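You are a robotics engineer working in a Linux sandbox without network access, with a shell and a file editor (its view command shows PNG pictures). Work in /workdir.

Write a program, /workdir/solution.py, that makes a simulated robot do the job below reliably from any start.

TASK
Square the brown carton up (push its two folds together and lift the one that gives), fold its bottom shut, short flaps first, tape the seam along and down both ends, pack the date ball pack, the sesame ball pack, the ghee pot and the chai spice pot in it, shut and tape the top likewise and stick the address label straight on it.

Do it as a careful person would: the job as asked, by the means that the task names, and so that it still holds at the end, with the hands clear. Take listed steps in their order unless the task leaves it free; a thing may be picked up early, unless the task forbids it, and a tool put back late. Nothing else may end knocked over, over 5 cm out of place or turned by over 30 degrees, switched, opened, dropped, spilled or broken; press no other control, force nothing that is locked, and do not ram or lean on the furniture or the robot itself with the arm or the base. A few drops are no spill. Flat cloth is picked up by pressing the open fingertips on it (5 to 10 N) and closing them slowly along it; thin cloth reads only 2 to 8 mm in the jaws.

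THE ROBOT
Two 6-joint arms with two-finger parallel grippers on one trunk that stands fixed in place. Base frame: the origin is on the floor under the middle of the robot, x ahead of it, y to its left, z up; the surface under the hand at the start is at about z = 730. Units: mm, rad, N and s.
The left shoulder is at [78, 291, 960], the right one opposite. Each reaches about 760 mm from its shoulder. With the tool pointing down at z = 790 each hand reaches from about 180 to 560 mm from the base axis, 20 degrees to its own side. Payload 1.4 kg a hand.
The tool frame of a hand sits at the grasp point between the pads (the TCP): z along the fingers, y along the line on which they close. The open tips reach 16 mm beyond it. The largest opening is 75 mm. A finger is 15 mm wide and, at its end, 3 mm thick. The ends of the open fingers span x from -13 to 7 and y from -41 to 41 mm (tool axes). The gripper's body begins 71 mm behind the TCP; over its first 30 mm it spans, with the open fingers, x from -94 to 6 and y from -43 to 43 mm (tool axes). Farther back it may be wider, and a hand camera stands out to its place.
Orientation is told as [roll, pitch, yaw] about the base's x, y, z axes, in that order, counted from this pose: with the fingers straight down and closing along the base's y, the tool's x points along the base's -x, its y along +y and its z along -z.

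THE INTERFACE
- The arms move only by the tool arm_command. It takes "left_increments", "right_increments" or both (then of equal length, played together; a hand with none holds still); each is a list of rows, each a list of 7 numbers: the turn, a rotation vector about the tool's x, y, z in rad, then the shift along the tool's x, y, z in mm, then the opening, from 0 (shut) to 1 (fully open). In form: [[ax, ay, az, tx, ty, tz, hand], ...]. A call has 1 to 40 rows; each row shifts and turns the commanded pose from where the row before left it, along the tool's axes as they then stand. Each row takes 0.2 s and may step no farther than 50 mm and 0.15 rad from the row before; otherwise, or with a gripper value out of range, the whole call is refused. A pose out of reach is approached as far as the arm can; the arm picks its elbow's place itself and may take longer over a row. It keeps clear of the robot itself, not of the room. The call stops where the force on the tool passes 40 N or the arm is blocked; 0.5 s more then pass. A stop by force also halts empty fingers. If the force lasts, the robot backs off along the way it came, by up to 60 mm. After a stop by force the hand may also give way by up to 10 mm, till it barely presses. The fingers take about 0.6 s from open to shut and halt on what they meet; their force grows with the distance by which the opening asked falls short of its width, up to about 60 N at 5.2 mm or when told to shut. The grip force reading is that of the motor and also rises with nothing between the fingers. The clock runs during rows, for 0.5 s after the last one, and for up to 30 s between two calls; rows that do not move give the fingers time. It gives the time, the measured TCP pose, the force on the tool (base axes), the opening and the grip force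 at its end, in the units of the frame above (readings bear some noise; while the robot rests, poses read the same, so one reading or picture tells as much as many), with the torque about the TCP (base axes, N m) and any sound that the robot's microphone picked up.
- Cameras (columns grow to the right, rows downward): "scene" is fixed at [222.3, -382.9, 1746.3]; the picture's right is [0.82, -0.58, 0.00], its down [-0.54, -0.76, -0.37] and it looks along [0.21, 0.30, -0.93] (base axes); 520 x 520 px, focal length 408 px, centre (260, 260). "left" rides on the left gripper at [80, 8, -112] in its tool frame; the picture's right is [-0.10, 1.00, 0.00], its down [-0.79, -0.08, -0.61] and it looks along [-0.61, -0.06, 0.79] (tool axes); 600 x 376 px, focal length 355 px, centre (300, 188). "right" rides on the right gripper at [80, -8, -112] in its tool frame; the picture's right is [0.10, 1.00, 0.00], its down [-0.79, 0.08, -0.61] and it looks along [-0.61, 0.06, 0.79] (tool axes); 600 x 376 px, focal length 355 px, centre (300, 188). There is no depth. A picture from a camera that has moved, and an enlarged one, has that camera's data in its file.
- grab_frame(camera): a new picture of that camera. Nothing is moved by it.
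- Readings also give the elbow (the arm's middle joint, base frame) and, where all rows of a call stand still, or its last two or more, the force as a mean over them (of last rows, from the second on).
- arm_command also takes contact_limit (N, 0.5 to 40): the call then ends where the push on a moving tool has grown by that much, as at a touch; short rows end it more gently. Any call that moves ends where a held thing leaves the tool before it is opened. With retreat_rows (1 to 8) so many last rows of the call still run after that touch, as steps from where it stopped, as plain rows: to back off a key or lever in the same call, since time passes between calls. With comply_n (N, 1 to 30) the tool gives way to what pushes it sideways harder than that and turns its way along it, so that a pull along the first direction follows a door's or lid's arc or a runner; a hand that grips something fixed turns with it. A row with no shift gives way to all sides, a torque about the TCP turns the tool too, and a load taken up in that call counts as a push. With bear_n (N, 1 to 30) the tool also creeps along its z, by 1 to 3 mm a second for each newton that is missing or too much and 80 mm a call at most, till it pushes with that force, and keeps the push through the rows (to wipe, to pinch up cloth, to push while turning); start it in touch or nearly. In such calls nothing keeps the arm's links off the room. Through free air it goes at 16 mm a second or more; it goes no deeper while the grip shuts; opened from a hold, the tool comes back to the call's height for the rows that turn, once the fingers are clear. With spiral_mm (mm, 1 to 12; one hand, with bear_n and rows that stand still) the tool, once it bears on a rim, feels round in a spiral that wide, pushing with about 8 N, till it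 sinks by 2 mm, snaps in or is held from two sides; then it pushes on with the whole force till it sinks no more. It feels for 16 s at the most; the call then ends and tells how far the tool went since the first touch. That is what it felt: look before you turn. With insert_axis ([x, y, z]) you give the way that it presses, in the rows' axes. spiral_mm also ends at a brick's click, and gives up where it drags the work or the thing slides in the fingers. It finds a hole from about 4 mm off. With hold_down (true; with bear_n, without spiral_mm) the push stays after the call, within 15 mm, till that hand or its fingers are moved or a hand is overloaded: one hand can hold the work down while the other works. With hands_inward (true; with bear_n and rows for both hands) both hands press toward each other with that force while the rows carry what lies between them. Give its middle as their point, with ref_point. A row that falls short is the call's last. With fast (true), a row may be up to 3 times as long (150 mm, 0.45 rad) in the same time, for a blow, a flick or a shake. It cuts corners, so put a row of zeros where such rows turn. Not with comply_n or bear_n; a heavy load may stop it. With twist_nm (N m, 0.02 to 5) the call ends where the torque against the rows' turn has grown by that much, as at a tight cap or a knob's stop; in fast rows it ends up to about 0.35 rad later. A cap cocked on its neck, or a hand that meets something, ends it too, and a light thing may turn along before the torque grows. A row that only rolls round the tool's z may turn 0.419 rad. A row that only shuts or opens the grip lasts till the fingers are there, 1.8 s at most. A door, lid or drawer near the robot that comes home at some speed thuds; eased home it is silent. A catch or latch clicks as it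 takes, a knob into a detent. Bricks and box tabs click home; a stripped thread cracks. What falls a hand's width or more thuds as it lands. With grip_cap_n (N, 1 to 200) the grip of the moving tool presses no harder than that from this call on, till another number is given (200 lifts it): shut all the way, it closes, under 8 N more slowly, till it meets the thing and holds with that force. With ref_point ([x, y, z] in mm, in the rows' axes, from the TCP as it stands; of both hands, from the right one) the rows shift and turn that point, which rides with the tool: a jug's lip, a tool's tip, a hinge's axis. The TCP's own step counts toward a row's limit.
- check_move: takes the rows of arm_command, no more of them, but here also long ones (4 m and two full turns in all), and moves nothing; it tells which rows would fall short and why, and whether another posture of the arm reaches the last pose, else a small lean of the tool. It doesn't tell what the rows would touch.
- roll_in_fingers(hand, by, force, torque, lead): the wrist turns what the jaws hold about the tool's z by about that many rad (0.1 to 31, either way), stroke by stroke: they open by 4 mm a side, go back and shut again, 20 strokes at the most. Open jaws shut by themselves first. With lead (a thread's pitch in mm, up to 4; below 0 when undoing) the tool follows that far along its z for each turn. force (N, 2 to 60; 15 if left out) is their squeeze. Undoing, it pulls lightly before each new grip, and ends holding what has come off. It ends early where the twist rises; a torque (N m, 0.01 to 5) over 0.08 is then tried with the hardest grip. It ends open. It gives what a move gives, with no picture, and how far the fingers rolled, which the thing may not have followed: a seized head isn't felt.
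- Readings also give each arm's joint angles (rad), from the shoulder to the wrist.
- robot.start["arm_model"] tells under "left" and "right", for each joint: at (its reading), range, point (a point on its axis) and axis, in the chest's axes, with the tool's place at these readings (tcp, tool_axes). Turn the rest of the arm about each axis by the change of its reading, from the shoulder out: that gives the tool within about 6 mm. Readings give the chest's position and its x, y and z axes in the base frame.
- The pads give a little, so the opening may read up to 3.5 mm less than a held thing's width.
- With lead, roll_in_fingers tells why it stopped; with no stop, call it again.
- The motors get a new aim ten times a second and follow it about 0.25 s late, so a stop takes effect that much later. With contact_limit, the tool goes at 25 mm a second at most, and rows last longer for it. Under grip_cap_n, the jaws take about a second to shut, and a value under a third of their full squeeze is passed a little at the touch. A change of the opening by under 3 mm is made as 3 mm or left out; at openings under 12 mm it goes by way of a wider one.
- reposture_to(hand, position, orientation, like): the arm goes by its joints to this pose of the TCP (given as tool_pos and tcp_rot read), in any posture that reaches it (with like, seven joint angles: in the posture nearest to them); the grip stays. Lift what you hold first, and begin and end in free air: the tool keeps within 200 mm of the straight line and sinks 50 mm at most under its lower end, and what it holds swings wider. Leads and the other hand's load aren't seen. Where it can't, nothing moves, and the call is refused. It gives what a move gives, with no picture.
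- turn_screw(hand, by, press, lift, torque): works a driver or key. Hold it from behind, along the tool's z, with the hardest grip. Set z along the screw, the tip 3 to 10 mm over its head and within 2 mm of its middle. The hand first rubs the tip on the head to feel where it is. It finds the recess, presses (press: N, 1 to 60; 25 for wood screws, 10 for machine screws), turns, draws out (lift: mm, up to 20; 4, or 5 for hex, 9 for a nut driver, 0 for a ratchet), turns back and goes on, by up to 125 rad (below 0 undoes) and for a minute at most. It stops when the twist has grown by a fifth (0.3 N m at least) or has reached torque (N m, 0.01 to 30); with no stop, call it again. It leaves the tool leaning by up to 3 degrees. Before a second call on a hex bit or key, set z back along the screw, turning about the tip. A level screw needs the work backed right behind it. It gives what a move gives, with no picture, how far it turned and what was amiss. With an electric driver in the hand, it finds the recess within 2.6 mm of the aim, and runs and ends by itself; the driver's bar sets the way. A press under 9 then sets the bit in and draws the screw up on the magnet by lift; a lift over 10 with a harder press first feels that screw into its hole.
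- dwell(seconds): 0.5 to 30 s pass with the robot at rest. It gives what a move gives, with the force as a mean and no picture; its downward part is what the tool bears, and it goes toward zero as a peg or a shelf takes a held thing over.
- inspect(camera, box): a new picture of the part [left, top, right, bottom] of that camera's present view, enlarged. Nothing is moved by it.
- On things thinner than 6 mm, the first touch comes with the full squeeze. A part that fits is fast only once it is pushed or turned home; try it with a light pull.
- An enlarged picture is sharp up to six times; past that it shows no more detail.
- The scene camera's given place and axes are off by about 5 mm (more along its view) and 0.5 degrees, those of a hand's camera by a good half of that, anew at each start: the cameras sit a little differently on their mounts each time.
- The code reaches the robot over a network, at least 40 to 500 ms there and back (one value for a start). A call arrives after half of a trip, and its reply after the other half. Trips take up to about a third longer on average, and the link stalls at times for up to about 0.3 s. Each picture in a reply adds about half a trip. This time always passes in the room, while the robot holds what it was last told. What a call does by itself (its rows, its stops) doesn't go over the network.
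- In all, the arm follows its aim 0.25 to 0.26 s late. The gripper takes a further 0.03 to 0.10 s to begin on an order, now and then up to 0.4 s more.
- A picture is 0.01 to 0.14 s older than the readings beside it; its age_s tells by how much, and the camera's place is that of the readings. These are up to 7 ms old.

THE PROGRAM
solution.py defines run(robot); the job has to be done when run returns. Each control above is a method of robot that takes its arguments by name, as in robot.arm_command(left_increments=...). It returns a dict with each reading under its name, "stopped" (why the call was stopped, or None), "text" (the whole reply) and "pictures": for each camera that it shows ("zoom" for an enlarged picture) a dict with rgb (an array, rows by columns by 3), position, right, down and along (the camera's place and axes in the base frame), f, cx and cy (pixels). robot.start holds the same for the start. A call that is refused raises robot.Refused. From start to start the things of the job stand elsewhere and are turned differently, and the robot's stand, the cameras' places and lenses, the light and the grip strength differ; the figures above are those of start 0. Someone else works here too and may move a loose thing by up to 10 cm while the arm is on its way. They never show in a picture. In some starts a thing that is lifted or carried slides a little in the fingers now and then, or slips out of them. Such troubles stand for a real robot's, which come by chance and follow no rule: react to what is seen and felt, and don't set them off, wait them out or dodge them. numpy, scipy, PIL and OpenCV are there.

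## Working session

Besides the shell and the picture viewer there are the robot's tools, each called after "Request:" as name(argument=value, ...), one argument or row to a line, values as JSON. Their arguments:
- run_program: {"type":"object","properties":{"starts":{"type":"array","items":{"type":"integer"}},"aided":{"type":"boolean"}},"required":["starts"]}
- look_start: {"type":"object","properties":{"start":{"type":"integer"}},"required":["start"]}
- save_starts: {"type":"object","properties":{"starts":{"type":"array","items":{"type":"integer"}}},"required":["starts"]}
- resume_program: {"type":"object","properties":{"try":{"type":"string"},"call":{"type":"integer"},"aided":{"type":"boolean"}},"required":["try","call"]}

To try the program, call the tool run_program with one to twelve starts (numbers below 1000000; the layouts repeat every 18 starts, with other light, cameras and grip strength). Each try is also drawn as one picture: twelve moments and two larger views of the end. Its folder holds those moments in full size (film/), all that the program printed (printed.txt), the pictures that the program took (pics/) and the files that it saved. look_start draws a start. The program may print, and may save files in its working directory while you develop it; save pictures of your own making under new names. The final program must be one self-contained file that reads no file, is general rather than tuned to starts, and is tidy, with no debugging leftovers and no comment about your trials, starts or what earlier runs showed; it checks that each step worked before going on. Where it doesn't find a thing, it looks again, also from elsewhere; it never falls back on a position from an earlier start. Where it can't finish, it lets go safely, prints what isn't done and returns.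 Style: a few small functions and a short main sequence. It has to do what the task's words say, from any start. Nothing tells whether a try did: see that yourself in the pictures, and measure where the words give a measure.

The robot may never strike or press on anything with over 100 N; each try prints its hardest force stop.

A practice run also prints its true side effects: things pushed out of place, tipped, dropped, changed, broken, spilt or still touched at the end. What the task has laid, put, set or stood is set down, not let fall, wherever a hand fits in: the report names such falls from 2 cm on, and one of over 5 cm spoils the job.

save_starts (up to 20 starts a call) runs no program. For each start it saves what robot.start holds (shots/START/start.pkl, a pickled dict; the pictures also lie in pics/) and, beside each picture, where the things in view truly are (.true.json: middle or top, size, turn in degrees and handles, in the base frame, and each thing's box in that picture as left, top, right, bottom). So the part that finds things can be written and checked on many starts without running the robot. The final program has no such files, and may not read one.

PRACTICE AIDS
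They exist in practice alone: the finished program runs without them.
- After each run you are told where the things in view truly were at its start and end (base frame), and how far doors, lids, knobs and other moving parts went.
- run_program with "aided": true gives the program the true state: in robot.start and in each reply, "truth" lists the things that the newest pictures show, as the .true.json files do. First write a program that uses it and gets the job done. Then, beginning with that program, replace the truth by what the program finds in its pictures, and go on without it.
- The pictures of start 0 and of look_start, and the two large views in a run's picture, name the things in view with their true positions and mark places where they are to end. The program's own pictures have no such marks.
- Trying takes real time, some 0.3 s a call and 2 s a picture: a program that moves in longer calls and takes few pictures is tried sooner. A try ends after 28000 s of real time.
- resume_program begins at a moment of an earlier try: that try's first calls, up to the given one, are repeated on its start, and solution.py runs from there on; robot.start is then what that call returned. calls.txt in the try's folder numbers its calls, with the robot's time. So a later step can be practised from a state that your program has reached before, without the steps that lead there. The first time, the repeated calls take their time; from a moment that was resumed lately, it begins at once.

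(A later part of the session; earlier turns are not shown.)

```bash
cd /workdir && cat src/f_square.py
```

```text
# ---------------------------------------------------------------- squaring and turning the carton

LYING = Rx(-90)              # the bottom flaps point at the robot
PINCH = 5


def finger(side, opening):
    return TIP + [0, side * (opening / 2 + 1.5), 0]


def orient_pair(plans, steady=3):
    """Orient two hands that work at the same time, each out of the other's way."""
    first, second = plans
    for way, mate in zip(plans[first], plans[second]):
        home = unit(unit((shoulder(second.side) - mate['p']) * [1, 1, 0]) + EZ)
        way['others'] = [(*(mate['p'] + d * home), d / 4 - 15) for d in (30, 70, 120, 180)]
    for arm, other in ((first, second), (second, first), (first, second)):
        orient(arm, plans[arm], steady=steady)
        for way, mate in zip(plans[other], plans[arm]):
            way['others'] = arm.room(mate['p'], mate['R'], mate['force'], mate.get('grip'))
    return plans


def squaring_ways(bot):
    """The left hand stands on the table and backs one fold. The right one presses the other toward it and leads it up and over.

    Each bears with a corner of a fingertip at the very height of its crease; higher or lower, the push holds the carton shut."""
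    carton, (left, right) = bot.carton, bot.arms
    along, boxes, first = -carton.axes[:, 1], bot.boxes('carton', 'table'), carton.angle
    fold = np.append(carton.centre[:2], TABLE + 4) - 192 * along
    left.use([3, -6, 16])
    right.use([3, -20, 16])
    stops = [(19, 90, first, 0, 0), (19, 8, first, 0, 0), (12, 0, first, 0, 0), (4, 0, first, 0, 0), (0, 0, first, 1, 0), (0, 0, first, 6, 0)]
    stops += [(0, 0, *stop) for stop in ((8, 11, .3), (8, 25, .3), (10, 11, .5), (20, 11, 1.5), (32, 11, 2), (45, 9, 2), (58, 8, 2.5),
                                         (75, 10, 2), (86, 12, 2), *((a, 10, 1.5) for a in (95, 105, 115, 125, 130))) if stop[0] > first]
    stops += [(0, 0, *stop) for stop in ((120, 6, .8), (110, 5, .5), (100, 4, 0), (90, 3, 0))]
    plans, leans = {left: [], right: []}, np.arange(0, 31, 5)
    for off, height, angle, press, lift in stops:
        at, spoke = fold + height * EZ, arc(angle, along, EZ)
        force = lift * arc(angle, EZ, -along) - press * spoke
        for arm, p, push, tilt in ((left, at, -.8 * (force @ along) * along - 16 * (height == 0) * EZ, -20),
                                   (right, at + (220 + off) * along + 150 * spoke + .4 * EZ, force, np.interp(angle, (35, 75), (20, 0)))):
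            plans[arm].append(dict(p=p, force=push, bear=along * (press > 0), grip=(40 if arm is right else 6) / 75, boxes=boxes, angle=angle,
                                   cost=abs(leans - 5) / 30, turns=carton.axes @ Rx(tilt) @ Ry(-leans) @ DOWN))
    del plans[left][-9:]
    for arm, ways in plans.items():
        orient(arm, ways, steady=30)
    return plans


def feel_table(bot, plans):
    """Touch the table beside each fold, and correct the heights of the plans by it."""
    bot.follow({arm: ways[1:2] for arm, ways in plans.items()}, 2)
    for depth in range(4, 30, 4):
        bot.move({arm: [dict(p=ways[1]['p'] - depth * EZ, force=-4 * EZ, grip=ways[1]['grip'] * (1, 1.4)[arm is bot.right])]
                  for arm, ways in plans.items() if depth == 4 or arm.felt()[2] > -4}, 3)
    for arm, ways in plans.items():
        tcp, R = arm.tool()
        lowest = min((tcp + R @ (x, y * (arm.opening / 2 + 3), 16))[2] for x in (-9, 3) for y in (1, -1))
        for way in ways:
            way['p'] = way['p'] + np.clip(lowest - TABLE, -12, 12) * EZ
    bot.move({arm: ways[1 + (arm is bot.left):][:1] for arm, ways in plans.items()}, 5)


def lead_fold(bot, plans, step=5):
    """Go on while the fold stays in the right hand's fingers."""
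    if not bot.move(plans, step) or norm(bot.right.pose()[0] - bot.right.goal[0]) > 45:
        raise Failed('the fold slips from the fingers')
    return norm(bot.right.pose()[0] - bot.left.pose()[0])


def push_open(bot, higher):
    left, right = bot.arms
    plans = approach(bot, bot.carton, lambda: squaring_ways(bot))
    flat, along = bot.carton.angle == FLAT, -bot.carton.axes[:, 1]
    feel_table(bot, plans if flat else {left: plans[left]})
    for way in plans[right][:8]:
        way['p'] = way['p'] + higher * EZ
    bot.follow({right: plans[right][1 + flat:5]}, .7, 4)

    def go(first, last, step=5):
        return lead_fold(bot, {arm: ways[first:last] for arm, ways in plans.items()}, step)
    done = 5
    if flat:
        span, done = go(5, 7), 11
        go(7, 9, 25)
        if go(9, done) > span - 5:
            bot.move({arm: [ways[k] for k in (9, 6, 4, 2)] for arm, ways in plans.items()}, 5)
            raise Failed('the fold does not give')
    for k in range(done, len(plans[left])):
        go(k, k + 1)
    bot.go(left, 6, p=left.goal[0] - 15 * along + 12 * EZ, force=0)
    bot.go(left, p=left.goal[0] - 45 * along + 110 * EZ)
    bot.park(left)
    for way in plans[right][-9:]:
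        lead_fold(bot, {right: [way]})
    bot.go(right, 3, p=right.goal[0] + 25 * EZ + 15 * along, force=0)


def square(bot):
    """Creases spring back, so the carton is led far beyond square."""
    if bot.tries:
        read_tube(bot)
    if bot.carton.angle < 75:
        push_open(bot, (0, 1.5, -1.5, 0, 3)[bot.tries])
        withdraw(bot)
        read_tube(bot)
    tube = bot.carton
    if tube.angle < 75:
        raise Failed('it does not stay square')
    middle = tube.centre + tube.axes @ (75 * EY + 76 * arc(tube.angle, -EY, EZ))
    bot.things['carton'] = Carton([*middle[:2], tube.pose[3] + 90], LYING, 87.5, dict.fromkeys(FLAPS, 0))


def read_tube(bot):
    """Look into the carton's near end to see how far it is open."""
    tube, shapes = bot.carton, [Tube(angle) for angle in (FLAT, *range(14, 75, 6), *range(78, 95, 4))]
    for shape in shapes:
        shape.pose = tube.pose
    bot.travel(bot.right, np.r_[max(tube.centre[0] - 140, 230), tube.centre[1] + 60, TABLE + 215], DOWN, 1)
    locate(bot, *shapes, arms=[bot.right], reach=70, turn=20)


def best_spot(bot, half, yaws, cost, nearest=405):
    """The spot (x, y, yaw) that leaves room around a carton of this half size and suits the left hand."""
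    x, y, yaw = grid(range(310, 500, 10), range(-330, -95, 10), yaws)
    centres = np.column_stack([x, y, TABLE + 0 * x])
    rim = samples([(rectangle(0 * EZ, half[0] * EX, half[1] * EY), None)], 40)[0] @ Rz(yaw).transpose(0, 2, 1) + centres[:, None]
    tight = sum(np.maximum(-gaps(np.dstack([rim + h * EZ, r + 0 * rim[..., 0]]), bot.boxes('carton', 'table')).min(1), 0)
                for h, r in ((6, 15), (70, 35)))
    cramped = 1.5 * np.maximum(nearest - x, 0) + 1000 * (x < nearest - 45)
    best = np.argmin(norm(centres - shoulder(1), axis=1) + cramped + 8 * tight + cost(centres, yaw))
    return np.array([x[best], y[best], yaw[best]])


def pinch_ways(bot, stops, room, twist):
    """A fingertip's corner on each end wall, so that the carton can swing between them. Stops: (middle, yaw, force)."""
    stops = [(*stops[0][:2], 0, 28), (*stops[0][:2], 0, 6), *((*stop, 0) for stop in stops), (*stops[-1][:2], 0, 26)]
    plans, flush, head_on = {}, np.maximum(.2 - abs(TURNS[:, 0, :2]).min(1), 0), np.maximum(abs(TURNS[:, 0, 2]) - .6, 0)
    for arm in bot.arms:
        arm.use(TIP)
        plans[arm] = []
        for middle, yaw, force, off in stops:
            out = arm.side * Rz(yaw)[:, 0]
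            plans[arm].append(dict(p=middle + (114 + off) * out - arm.side * twist * EZ, force=-force * out, bear=out * (force > 0),
                                   grip=0, out=out, axes=Rz(yaw), turns=Rz(yaw) @ TURNS, cost=10 * flush + 3 * head_on,
                                   boxes=bot.boxes('carton') + [box(middle, (220, *room), Rz(yaw))]))
    for way in itertools.chain(*orient_pair(plans, steady=40).values()):
        way['p'] = way['p'] + way['R'] @ (np.sign(way['out'] @ way['R']) * [6, 3, 0])
    return plans


def lead(bot, stops, room, twist=0):
    """Pinch the carton, the right finger higher by twice the twist, and lead it through the stops that its pose gives."""
    plans = approach(bot, bot.carton, lambda: pinch_ways(bot, stops(bot.carton), room, twist))
    bot.follow({arm: ways[1:2] for arm, ways in plans.items()}, 1.5)
    gain, spans = 1, []
    for pair in list(zip(*plans.values()))[2:-1]:
        held = bot.move({arm: [dict(way, force=gain * way['force'])] for arm, way in zip(plans, pair)}, 6)
        spans.append(norm(bot.left.pose()[0] - bot.right.pose()[0]))
        if not held or spans[-1] < spans[0] - 10:
            break
        torque, lever = np.vstack([arm.effort(-way['out']) for arm, way in zip(plans, pair)]).T
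        gain = np.clip(gain + .6 * (1 - torque @ lever / (lever @ lever) / norm(pair[0]['force'])), .6, 1.5)
    for off in (1, 26):
        bot.move({arm: [dict(p=way['p'] + off * way['out'], force=0)] for arm, way in zip(plans, pair)}, 6)


def between(a, b, count, force=PINCH):
    return [(pose[:3], pose[3], force) for pose in np.linspace(a, b, count)]


def drag(bot, spot, room=(160, 260), force=PINCH, twist=0):
    """Slide the carton over the table."""
    goal = bot.carton.like(spot=spot)
    lead(bot, lambda carton: between(carton.pose, goal.pose, 3 + int(abs(spot[2] - carton.pose[3]) / 12), force), room, twist)
    bot.things['carton'] = goal
    bot.park()


def lay_ready(bot):
    """Bring the lying carton to where both hands can work on it. A twisted pinch keeps it from falling flat again."""
    spot = best_spot(bot, (114, 126), range(85, 126, 8), lambda centres, yaw: abs(yaw - 110))
    drag(bot, spot, (255, 160), twist=10 + 5 * bot.tries)
    if locate(bot, *(bot.carton.like(angle=angle) for angle in range(88, 40, -10)), reach=50, turn=15).angle < 75:
        raise Failed('it has gone out of square')


def stand_stops(bot, carton):
    """Lift the lying carton toward the end that is to be up, and set it down as it hangs."""
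    (x, y, yaw), shut = bot.station, carton.angles[-1, LONG, 1] > 0
    offset, hang = (36, 88) if shut else (28, 154)
    start = np.append(carton.at(0, 0, offset), carton.pose[3])
    over = np.array([x, y, TABLE + np.hypot(hang, 77) + 12, yaw])
    high = np.r_[carton.at(0, 0, offset - 15)[:2], over[2] + 5, start[3]]
    return between(start, high, 5) + between(high, over, 4)[1:] + [(np.array([x, y, TABLE + hang + h]), yaw, 4) for h in (12, -1)]


def turn_stops(bot, carton):
    """Lift the carton below and beside its middle: its shut end swings down, and lands on an edge."""
    x, y, yaw = bot.station
    start, side = np.append(carton.at(0, 16, 36), carton.pose[3]), Rz(yaw)[:, 1]
    edge = np.array([x, y, TABLE]) - 78 * side
    landing = [edge + 130 * arc(a, EZ, side) + h * EZ for a, h in ((8, 22), (12, -1), (24, -2), (36, -2), (46, -2))]
    high = start + [0, 0, 78, 0]
    return between(start, high, 5) + between(high, np.r_[landing[0][:2], high[2], yaw], 3)[1:] + [(p, yaw, PINCH) for p in landing]


def stand(bot):
    """Stand the carton at its station, with the end up that is to be shut."""
    before = bot.carton.stance
    lead(bot, functools.partial(turn_stops if before[2, 2] < -.5 else stand_stops, bot), (290, 290))
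    shapes = [bot.carton.like(spot=bot.station, stance=stance) for stance in (np.eye(3), before, LYING, LYING.T)]
    bot.things['carton'] = shapes[0]
    bot.park()
    if locate(bot, *shapes, reach=90) is not shapes[0]:
        raise Failed('it does not stand that way up')


def turn_over(bot):
    """From here on the top is the end that is being shut."""
    carton = bot.carton
    if carton.angles[1, LONG, 1]:
        bot.things['carton'] = carton.like(stance=Rx(180), angle=180 - carton.angle, angles={flap: 90 * (flap[0] < 0) for flap in FLAPS})
    stand(bot)


def bring(bot, spot, loose=1):
    """See to it that the standing carton is at a spot."""
    for slack in (loose, loose, 1.7 * loose):
        bot.park()
        miss = spot - locate(bot, bot.carton).pose[[0, 1, 3]]
        if norm(miss[:2]) < 18 * slack and abs(miss[2]) < 4 * slack:
            return
        drag(bot, spot + np.clip(miss, -3, 3), force=PINCH + len(bot.carton.contents))
    raise Failed('the carton does not go to its place')
```

```bash
cd /workdir && cat src/g_fold.py src/h_gun.py
```

```text
# ---------------------------------------------------------------- folding

def flap_way(bot, kind, side, angle, radius, force=0, shift=0, off=5, grip=0, both=False):
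    """A fingertip on a flap's outer face."""
    carton = bot.carton
    crease, along, normal = carton.flap(kind, side, angle)
    folded = {(1, kind, s): angle for s in ((1, -1) if both else (side,))}
    return dict(p=carton.centre + crease + radius * along + shift * carton.axes[:, 1 - kind] + off * normal,
                force=-force * normal, grip=grip, boxes=bot.boxes('carton') + carton.boxes(folded))


def straddle(carton, side, tilts, lean=0):
    """Tool axes whose fingers close across the carton, the +y finger toward one long wall."""
    return carton.axes @ Rz(90 - 90 * side) @ Rx(-lean) @ Ry(-np.array(tilts)) @ DOWN


def bearable(arm, way):
    """Less force where the joints would give so far that the robot takes the arm for blocked."""
    give = norm(np.subtract(*arm.motors(way['p'], way['R'], way['force'])))
    return dict(way, force=way['force'] * .22 / max(give, .22))


def back_off(bot, *arms, by=50):
    """Back along the fingers, or upward where that is out of reach."""
    def away(arm, p, R):
        return next((to for to in (p - by * R[:, 2], p + by * EZ, p + by / 2 * EZ) if arm.margin(to, R) > 0), p)
    bot.relax(*arms)
    bot.move({arm: [dict(p=away(arm, *arm.goal))] for arm in arms}, 15)


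def withdraw(bot):
    """Take the hands off whatever they touch, put back what they hold, and park."""
    for arm in bot.arms:
        arm.goal = arm.pose()
    back_off(bot, *bot.arms, by=40)
    for arm in sorted(bot.arms, key=lambda arm: arm.mass):
        if arm.load:
            set_down(bot, arm, *arm.taken)
        bot.park(arm)


def crease_ways(bot, pusher, holder):
    for arm in bot.arms:
        arm.use(TIP)
    tilt, yaw = grid(range(0, 43, 3), range(-180, 180, 15))
    pin = [dict(p=bot.carton.at(50 * holder.side, -79, 0) + h * EZ, force=-f * EZ, bear=EZ * (f > 0), grip=.7, boxes=bot.boxes(),
                turns=Rz(yaw) @ Ry(-tilt) @ DOWN, cost=tilt / 12) for h, f in ((45, 0), (5, 0), (0, 8), (0, 18))]
    orient(holder, pin, steady=50)
    pin[-1] = bearable(holder, pin[-1])
    others = holder.room(pin[-1]['p'], pin[-1]['R'], pin[-1]['force'], .7)
    push = [dict(flap_way(bot, SHORT, pusher.side, a, 55, min(2.3 * i, 4.5), 20, 4 if i else 25), others=others)
            for i, a in enumerate((0, 0, 12, 24, 36, 48, 60, 72))]
    orient(pusher, push)
    return {holder: pin, pusher: push}


def crease_short_flap(bot, side):
    """Bend a short flap in while the other hand pins the lying carton square. Between the long flaps it then keeps it so."""
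    if bot.tries:
        lay_ready(bot)
    carton, (pusher, holder) = bot.carton, bot.arms[::side]
    pin, push = approach(bot, carton, lambda: crease_ways(bot, pusher, holder)).values()
    angle = max(range(84, 95, 2), key=lambda angle: fit(bot.views, carton.like(angle=angle), 8, 2)[1])
    along, felt = carton.axes[:, 0], 0
    top = pin[-1]['p'] + 2 * WALLS[1] * np.cos(np.radians(angle + side)) * along
    bot.follow({holder: pin[1:2]})
    bot.move({holder: [*pin[2:], dict(p=top)]}, 8)
    for way in push[1:]:
        bot.follow({pusher: [way], holder: [dict(p=top, force=pin[-1]['force'] - .4 * (way['force'] @ along) * along, bear=EZ)]})
        felt = max(felt, pusher.felt() @ unit(way['force']))
    if felt < 2.5 or holder.pose()[0][2] < top[2] - 15:
        raise Failed('the flap has not been bent')
    bot.relax(pusher)
    bot.move({pusher: [dict(way, force=0) for way in push[-2::-1]]}, 15)
    back_off(bot, holder)
    carton.angle, carton.angles[1, SHORT, side] = 87, 36
    bot.park()


def fold_short_flaps(bot):
    """Fold both at once; a crease springs back, so they go far beyond level."""
    carton = bot.carton

    def plan():
        plans, start = {}, max(min(carton.angles[1, SHORT, side] for side in (1, -1)) - 8, 0)
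        for arm, end in ((bot.left, 100), (bot.right, 160)):
            arm.use(TIP)
            angles = [start, start, *np.linspace(start + 6, 98, 8), *np.linspace(98, end, 5)[1:]]
            plans[arm] = [flap_way(bot, SHORT, arm.side, a, 55, min(2 * i, 4.5), off=5 if i else 24, both=True)
                          for i, a in enumerate(angles)]
        return orient_pair(plans)
    plans = approach(bot, carton, plan)
    bot.follow({arm: ways[1:] for arm, ways in plans.items()})
    bot.relax(*plans)
    bot.move({arm: [dict(way, force=0) for way in ways[:4:-1]] for arm, ways in plans.items()}, 12)
    back_off(bot, *plans)
    carton.angle = np.clip(carton.angle, 87.5, 92.5)
    carton.angles.update({(1, SHORT, 1): 58, (1, SHORT, -1): 94})
    seen = read_flaps(bot, SHORT, 0, 36, 58, 94)
    if seen[1] < 30 or seen[-1] < 90:
        raise Failed('a short flap does not stay down')


LONG_ANGLES = 0, 0, 8, 18, 30, 45, 60, 75, 88


def fold_near_flap(bot):
    """The left hand holds its short flap down and backs the far wall, while the right one folds the near long flap."""
    carton, (left, right) = bot.carton, bot.arms

    def plan():
        left.use(finger(-1, 62))
        brace = [dict(flap_way(bot, SHORT, 1, a, 35, f, -15, off, 62 / 75), boxes=bot.boxes('carton'))
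                 for a, f, off in ((60, 0, 30), (60, 0, 30), (65, 1, 4), (85, 3, 3), (102, 5, 3))]
        orient(left, brace, straddle(carton, -1, range(30, 65, 5)))
        for way, back in zip(brace, (75, 0)):
            way['p'] = way['p'] - back * way['R'][:, 2] - 8 * carton.axes[:, 1]
        return {left: brace}
    bot.park(right)
    brace, across = approach(bot, carton, plan)[left], carton.axes[:, 1]
    bot.follow({left: brace[1:]})
    carton.angles[1, SHORT, 1] = 100
    right.use(finger(-1, 66))
    near = [dict(flap_way(bot, LONG, 1, a, 57, min(3 * i, 7), 62, 4 if i else 22, 66 / 75), others=bot.other(right))
            for i, a in enumerate(LONG_ANGLES)]
    orient(right, near, straddle(carton, 1, range(-30, 45, 5), 20))
    bot.start({right: near})
    bot.follow({right: near[1:],
                left: [dict(force=brace[-1]['force'] - (way['force'] @ across) * across, bear=EZ) for way in near[1:]]})
    carton.angles[1, LONG, 1] = 88


def fold_far_flap(bot):
    """The right hand holds the near flap down and backs the near wall, while the left one folds the far long flap."""
    carton, (left, right) = bot.carton, bot.arms
    across = carton.axes[:, 1]
    right.trim = np.zeros(6)
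    for radius in (50, 43, 36):
        right.use(finger(-1, radius + 8))
        bot.go(right, 4, **flap_way(bot, LONG, 1, 90, radius, 11, 62, 2, (radius + 8) / 75))
    bot.relax(left)
    bot.go(left, p=left.goal[0] - 95 * left.goal[1][:, 2] - 6 * across)
    carton.angles[1, SHORT, 1] = 88
    left.use(TIP)
    far = [flap_way(bot, LONG, -1, a, 60, min(2.6 * i, 7.5), 62, 5 if i else 24) for i, a in enumerate(LONG_ANGLES)]
    brace = [dict(force=-11 * EZ - (way['force'] @ across) * across, bear=EZ) for way in far]
    for way, mate in zip(far, brace):
        way['others'] = right.room(*right.goal, mate['force'])
    orient(left, far)
    bot.start({left: far})
    bot.follow({left: far[1:], right: brace[1:]})
    bot.relax(left, right)
    bot.move({arm: [dict(p=arm.goal[0] + 65 * EZ - 30 * arm.side * across)] for arm in bot.arms}, 10)
    carton.angles.update({(1, LONG, side): 48 for side in (1, -1)})


def fold_shut(bot):
    if not bot.carton.angles[1, LONG, 1]:
        bring(bot, bot.station, loose=2)
        fold_short_flaps(bot)
    else:
        bot.carton.angles[1, LONG, 1] = 48
    fold_near_flap(bot)
    fold_far_flap(bot)
    if not all(read_flaps(bot, LONG, 0, 48).values()):
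        raise Failed('a long flap has not folded')
    bot.heard = []


# ---------------------------------------------------------------- picking and placing

def grasp(bot, arm, thing, at, turn, width, force=200):
    """Shut the fingers on a thing and lift it."""
    bot.jaws(arm, 0, force)
    if abs(arm.opening - width) > 5:
        bot.jaws(arm, width + 25)
        raise Failed(f'the {thing.name} is not in the fingers')
    del bot.things[thing.name]
    arm.hold(thing, at, turn)
    arm.taken, arm.force, arm.trim = arm.goal, -9.81 * thing.mass * EZ, np.zeros(6)
    bot.go(arm, 10, p=arm.taken[0] + 30 * EZ, force=0)
    bot.go(arm, 20, p=arm.taken[0] + 85 * EZ)


def set_down(bot, arm, p, R):
    """Set what the hand holds on the table, with the TCP at this pose."""
    arm.use(np.zeros(3))
    bot.travel(arm, p + 70 * EZ, R)
    bot.follow({arm: [dict(p=p + 12 * EZ)]}, 1.5, 12)
    bot.go(arm, 4, p=p - 2 * EZ)
    bot.note_release(arm)
    bot.go(arm, 4)
    bot.jaws(arm, min(arm.opening + 30, 75))
    bot.go(arm, 15, p=p + 80 * EZ)


BUTT, ROLL, ROLLER = np.array([[-143, -16.5, 0], [35.5, 8.5, 0], [141.5, -50.5, 0]])
FOREHAND = np.array([-52, -16.5, -2]), Ry(-45) @ DOWN
BACKHAND = np.array([-44, -16.5, -2]), Ry(-14) @ Rz(180) @ DOWN


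def pick_gun(bot, at, turn):
    right, gun = bot.right, bot.things['tape gun']
    right.use(np.zeros(3))
    ways = approach(bot, gun, lambda: {right: [dict(p=gun.centre + gun.axes @ at + h * EZ, R=gun.axes @ turn, grip=55 / 75)
                                               for h in (75, 25, 0)]})[right]
    bot.follow({right: ways[1:]}, 1.5, 12)
    grasp(bot, right, gun, at, turn, 21.5)


def move_gun(bot, pose):
    (at, turn), gun = FOREHAND, bot.things['tape gun']
    pick_gun(bot, at, turn)
    set_down(bot, bot.right, pose[:3] + Rz(pose[3]) @ at, Rz(pose[3]) @ turn)
    miss = locate(bot, gun, arms=[bot.right]).pose - pose
    if norm(miss[:3]) > 25 or np.cos(np.radians(miss[3])) < .98:
        raise Failed('the tape gun does not lie as it was put')


def clear_gun(bot):
    """Make room for the right hand beside the flat carton."""
    gun = bot.things['tape gun']
    lack = 72 - gaps(np.append(gun.centre + gun.axes @ ROLL, 55), bot.carton.boxes())
    if lack > 14:
        move_gun(bot, gun.pose - lack * np.append(bot.carton.axes[:, 1], 0))


def turn_gun(bot):
    """The wrist cannot take the gun backhand as it lies; lay it anew where it can."""
    right, gun = bot.right, bot.things['tape gun']
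    right.use(np.zeros(3))
    dx, dy, yaw = grid(range(-80, 21, 20), range(-20, 131, 20), range(20, 90, 5))
    axes = Rz(yaw)
    centres = gun.centre + gun.axes @ ROLL + np.column_stack([dx, dy, 0 * dx]) - axes @ ROLL
    cost = np.hypot(dx, dy) / 150 + yaw / 100
    for at, turn in (FOREHAND, BACKHAND):
        right.hold(gun, at, turn)
        for h in (0, 90):
            p, R = centres + axes @ at + h * EZ, axes @ turn
            cost += risk(right.margin(p, R), right.slack(R, p, bot.boxes(gun.name, 'table')) - 25 - 50 * (h == 0))
    right.empty()
    move_gun(bot, np.append(centres[cost.argmin()], yaw[cost.argmin()]))


# ---------------------------------------------------------------- taping

LEG = 48
TAPE_IN = ((-160, -LEG, 184), (-134, -LEG, 184), (-126, -LEG, 184, (2, 0)), *((-126, z, 184, (5, 0)) for z in (-LEG, -28, -8)),
           (-126, 6, 182, (.5, 0)), (-122, 18, 178), (-102, 17, 172), (-102, 12, 172, (0, -2)),
           *((x, 12, 170, (0, -8)) for x in (-102, -75, -45, -20)))
TAPE_OUT = (*((x, 12, 165 - x / 4, (0, -7)) for x in (10, 40, 70, 102)), (104, 12, 140, (0, -1)), (118, 16, 136), (132, 10, 130),
            (132, -11, 126), (126, -11, 124, (-2, 0)), *((126, z, 124, (-4.5, 0)) for z in (-11, -30, -LEG)),
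            (126, -LEG, 124, (-1, 0)), (140, -LEG, 124))
TAPE_OFF = (165, 5 - LEG, 128), (195, 20 - LEG, 132), (220, 45 - LEG, 136)


def gun_way(centre, axes, x, z, pitch, push=(0, 0)):
    """The roller's axle over the seam: x from the carton's middle, z from its top; the push along both."""
    force = axes @ [push[0], 0, push[1]]
    return dict(p=centre + axes @ [x, 0, HALF_HEIGHT + z], R=axes @ frame(arc(pitch, EZ, -EX), EY) @ BACKHAND[1],
                force=force, bear=force / max(norm(push), 1e-9))


def choose_spots(bot):
    """The station, where the gun gets round the carton, and the bay, where the left hand gets into it; if possible the same."""
    right = bot.right
    right.hold(bot.things['tape gun'], *BACKHAND)
    right.use((ROLLER - BACKHAND[0]) @ BACKHAND[1])

    def askew(centres, yaw):
        return yaw - heading((shoulder(1) - centres).T) - 3

    def cost(centres, yaw):
        stretch = norm(centres - WALLS[0] * Rz(yaw)[:, :, 0] - [*shoulder(-1)[:2], TABLE], axis=1)
        total = 2 * np.minimum(askew(centres, yaw), 0) ** 2 + abs(yaw - 130) + 2 * np.maximum(stretch - 490, 0)
        for stop, z in itertools.product((TAPE_IN[0], TAPE_IN[3], TAPE_IN[10], TAPE_OUT[3], TAPE_OUT[11]), (52, 126)):
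            way = gun_way(centres + z * EZ, Rz(yaw), *stop)
            total += 15 * risk(right.margin(way['p'], way['R'], way['force']),
                               right.slack(way['R'], way['p'], bot.boxes('carton', 'tape gun', 'table')))
        return total
    bot.station = bot.bay = best_spot(bot, (114, 79), range(120, 143, 2), cost)
    right.empty()
    if norm(bot.station[:2] - shoulder(1)[:2]) > 600:
        bot.bay = best_spot(bot, (114, 79), range(110, 143, 2), lambda centres, yaw: askew(centres, yaw) ** 2, nearest=330)


def hold_flaps(bot, others):
    """Press both long flaps shut with the left hand's open fingers."""
    carton, left = bot.carton, bot.left
    left.use(TIP)
    ways = [dict(p=carton.at(60, 0, HALF_HEIGHT + h), force=-f * EZ, bear=EZ * (f > 0), grip=g / 75, boxes=bot.boxes('carton'), others=others)
            for h, f, g in ((70, 0, 75), (40, 1, 75), (25, 6, 66), (12, 10, 50), (5, 13, 36))]
    orient(left, ways, straddle(carton, -1, range(20, 70, 5)), 50)
    return {left: [bearable(left, way) for way in ways]}


def press_top(bot, others):
    """Hold the carton down with the left hand's shut fingers, beside the seam."""
    carton, left = bot.carton, bot.left
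    x, y, k = grid((30, 90), (-63,), range(len(TURNS)))
    way = dict(p=carton.centre + np.column_stack([x, y, HALF_HEIGHT + 2 + 0 * x]) @ carton.axes.T, turns=TURNS[k.astype(int)],
               force=-13 * EZ, bear=EZ, grip=0, boxes=bot.boxes(), others=others)
    way['cost'] = risk(left.margin(way['p'] + 25 * EZ, way['turns']), 10) + 3 * (1 + way['turns'][:, 2, 2])
    orient(left, [way])
    bot.travel(left, way['p'] + 25 * EZ, way['R'], 0)
    bot.follow({left: [dict(p=way['p'] + 8 * EZ)]})
    bot.follow({left: [dict(way, force=-6 * EZ), bearable(left, way)]}, 10)


def tape_seam(bot):
    """Up the right end, along the seam and down the left end; then draw the gun off, which cuts the tape."""
    bring(bot, bot.station)
    carton, (left, right) = bot.carton, bot.arms
    pick_gun(bot, *BACKHAND)
    right.use((ROLLER - right.grasp[0]) @ right.grasp[1])

    def ways(stops, higher=0):
        return [gun_way(carton.centre + higher * EZ, carton.axes, *stop) for stop in stops]

    def swept(stops):
        return np.vstack([balls for way in ways(stops) for balls in (
            right.room(way['p'], way['R'], way['force']), [*(way['p'] + way['R'] @ BACKHAND[1].T @ (BUTT - ROLLER)), 45])])
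    bot.follow({left: approach(bot, carton, lambda: hold_flaps(bot, swept(TAPE_IN[-2:])))[left][1:]})
    carton.angles.update({(1, kind, side): 90 for kind in (SHORT, LONG) for side in (1, -1)})
    bot.start({right: ways(TAPE_IN)})
    bot.follow({right: ways(TAPE_IN)}, 3, 5)
    higher = np.clip(right.pose()[0][2] - right.goal[0][2], -8, 8)
    back_off(bot, left, by=80)
    press_top(bot, swept(TAPE_OUT[1::2]))
    bot.follow({right: ways(TAPE_OUT, higher)}, 3, 5)
    back_off(bot, left)
    bot.park(left)
    bot.follow({right: ways(TAPE_OFF, higher)}, 5)
    set_down(bot, right, *right.taken)
    bot.park(right)
    if bot.heard.count('rip') < 16 or 'snap' not in bot.heard:
        raise Failed('the tape was not heard to run all the way')
```

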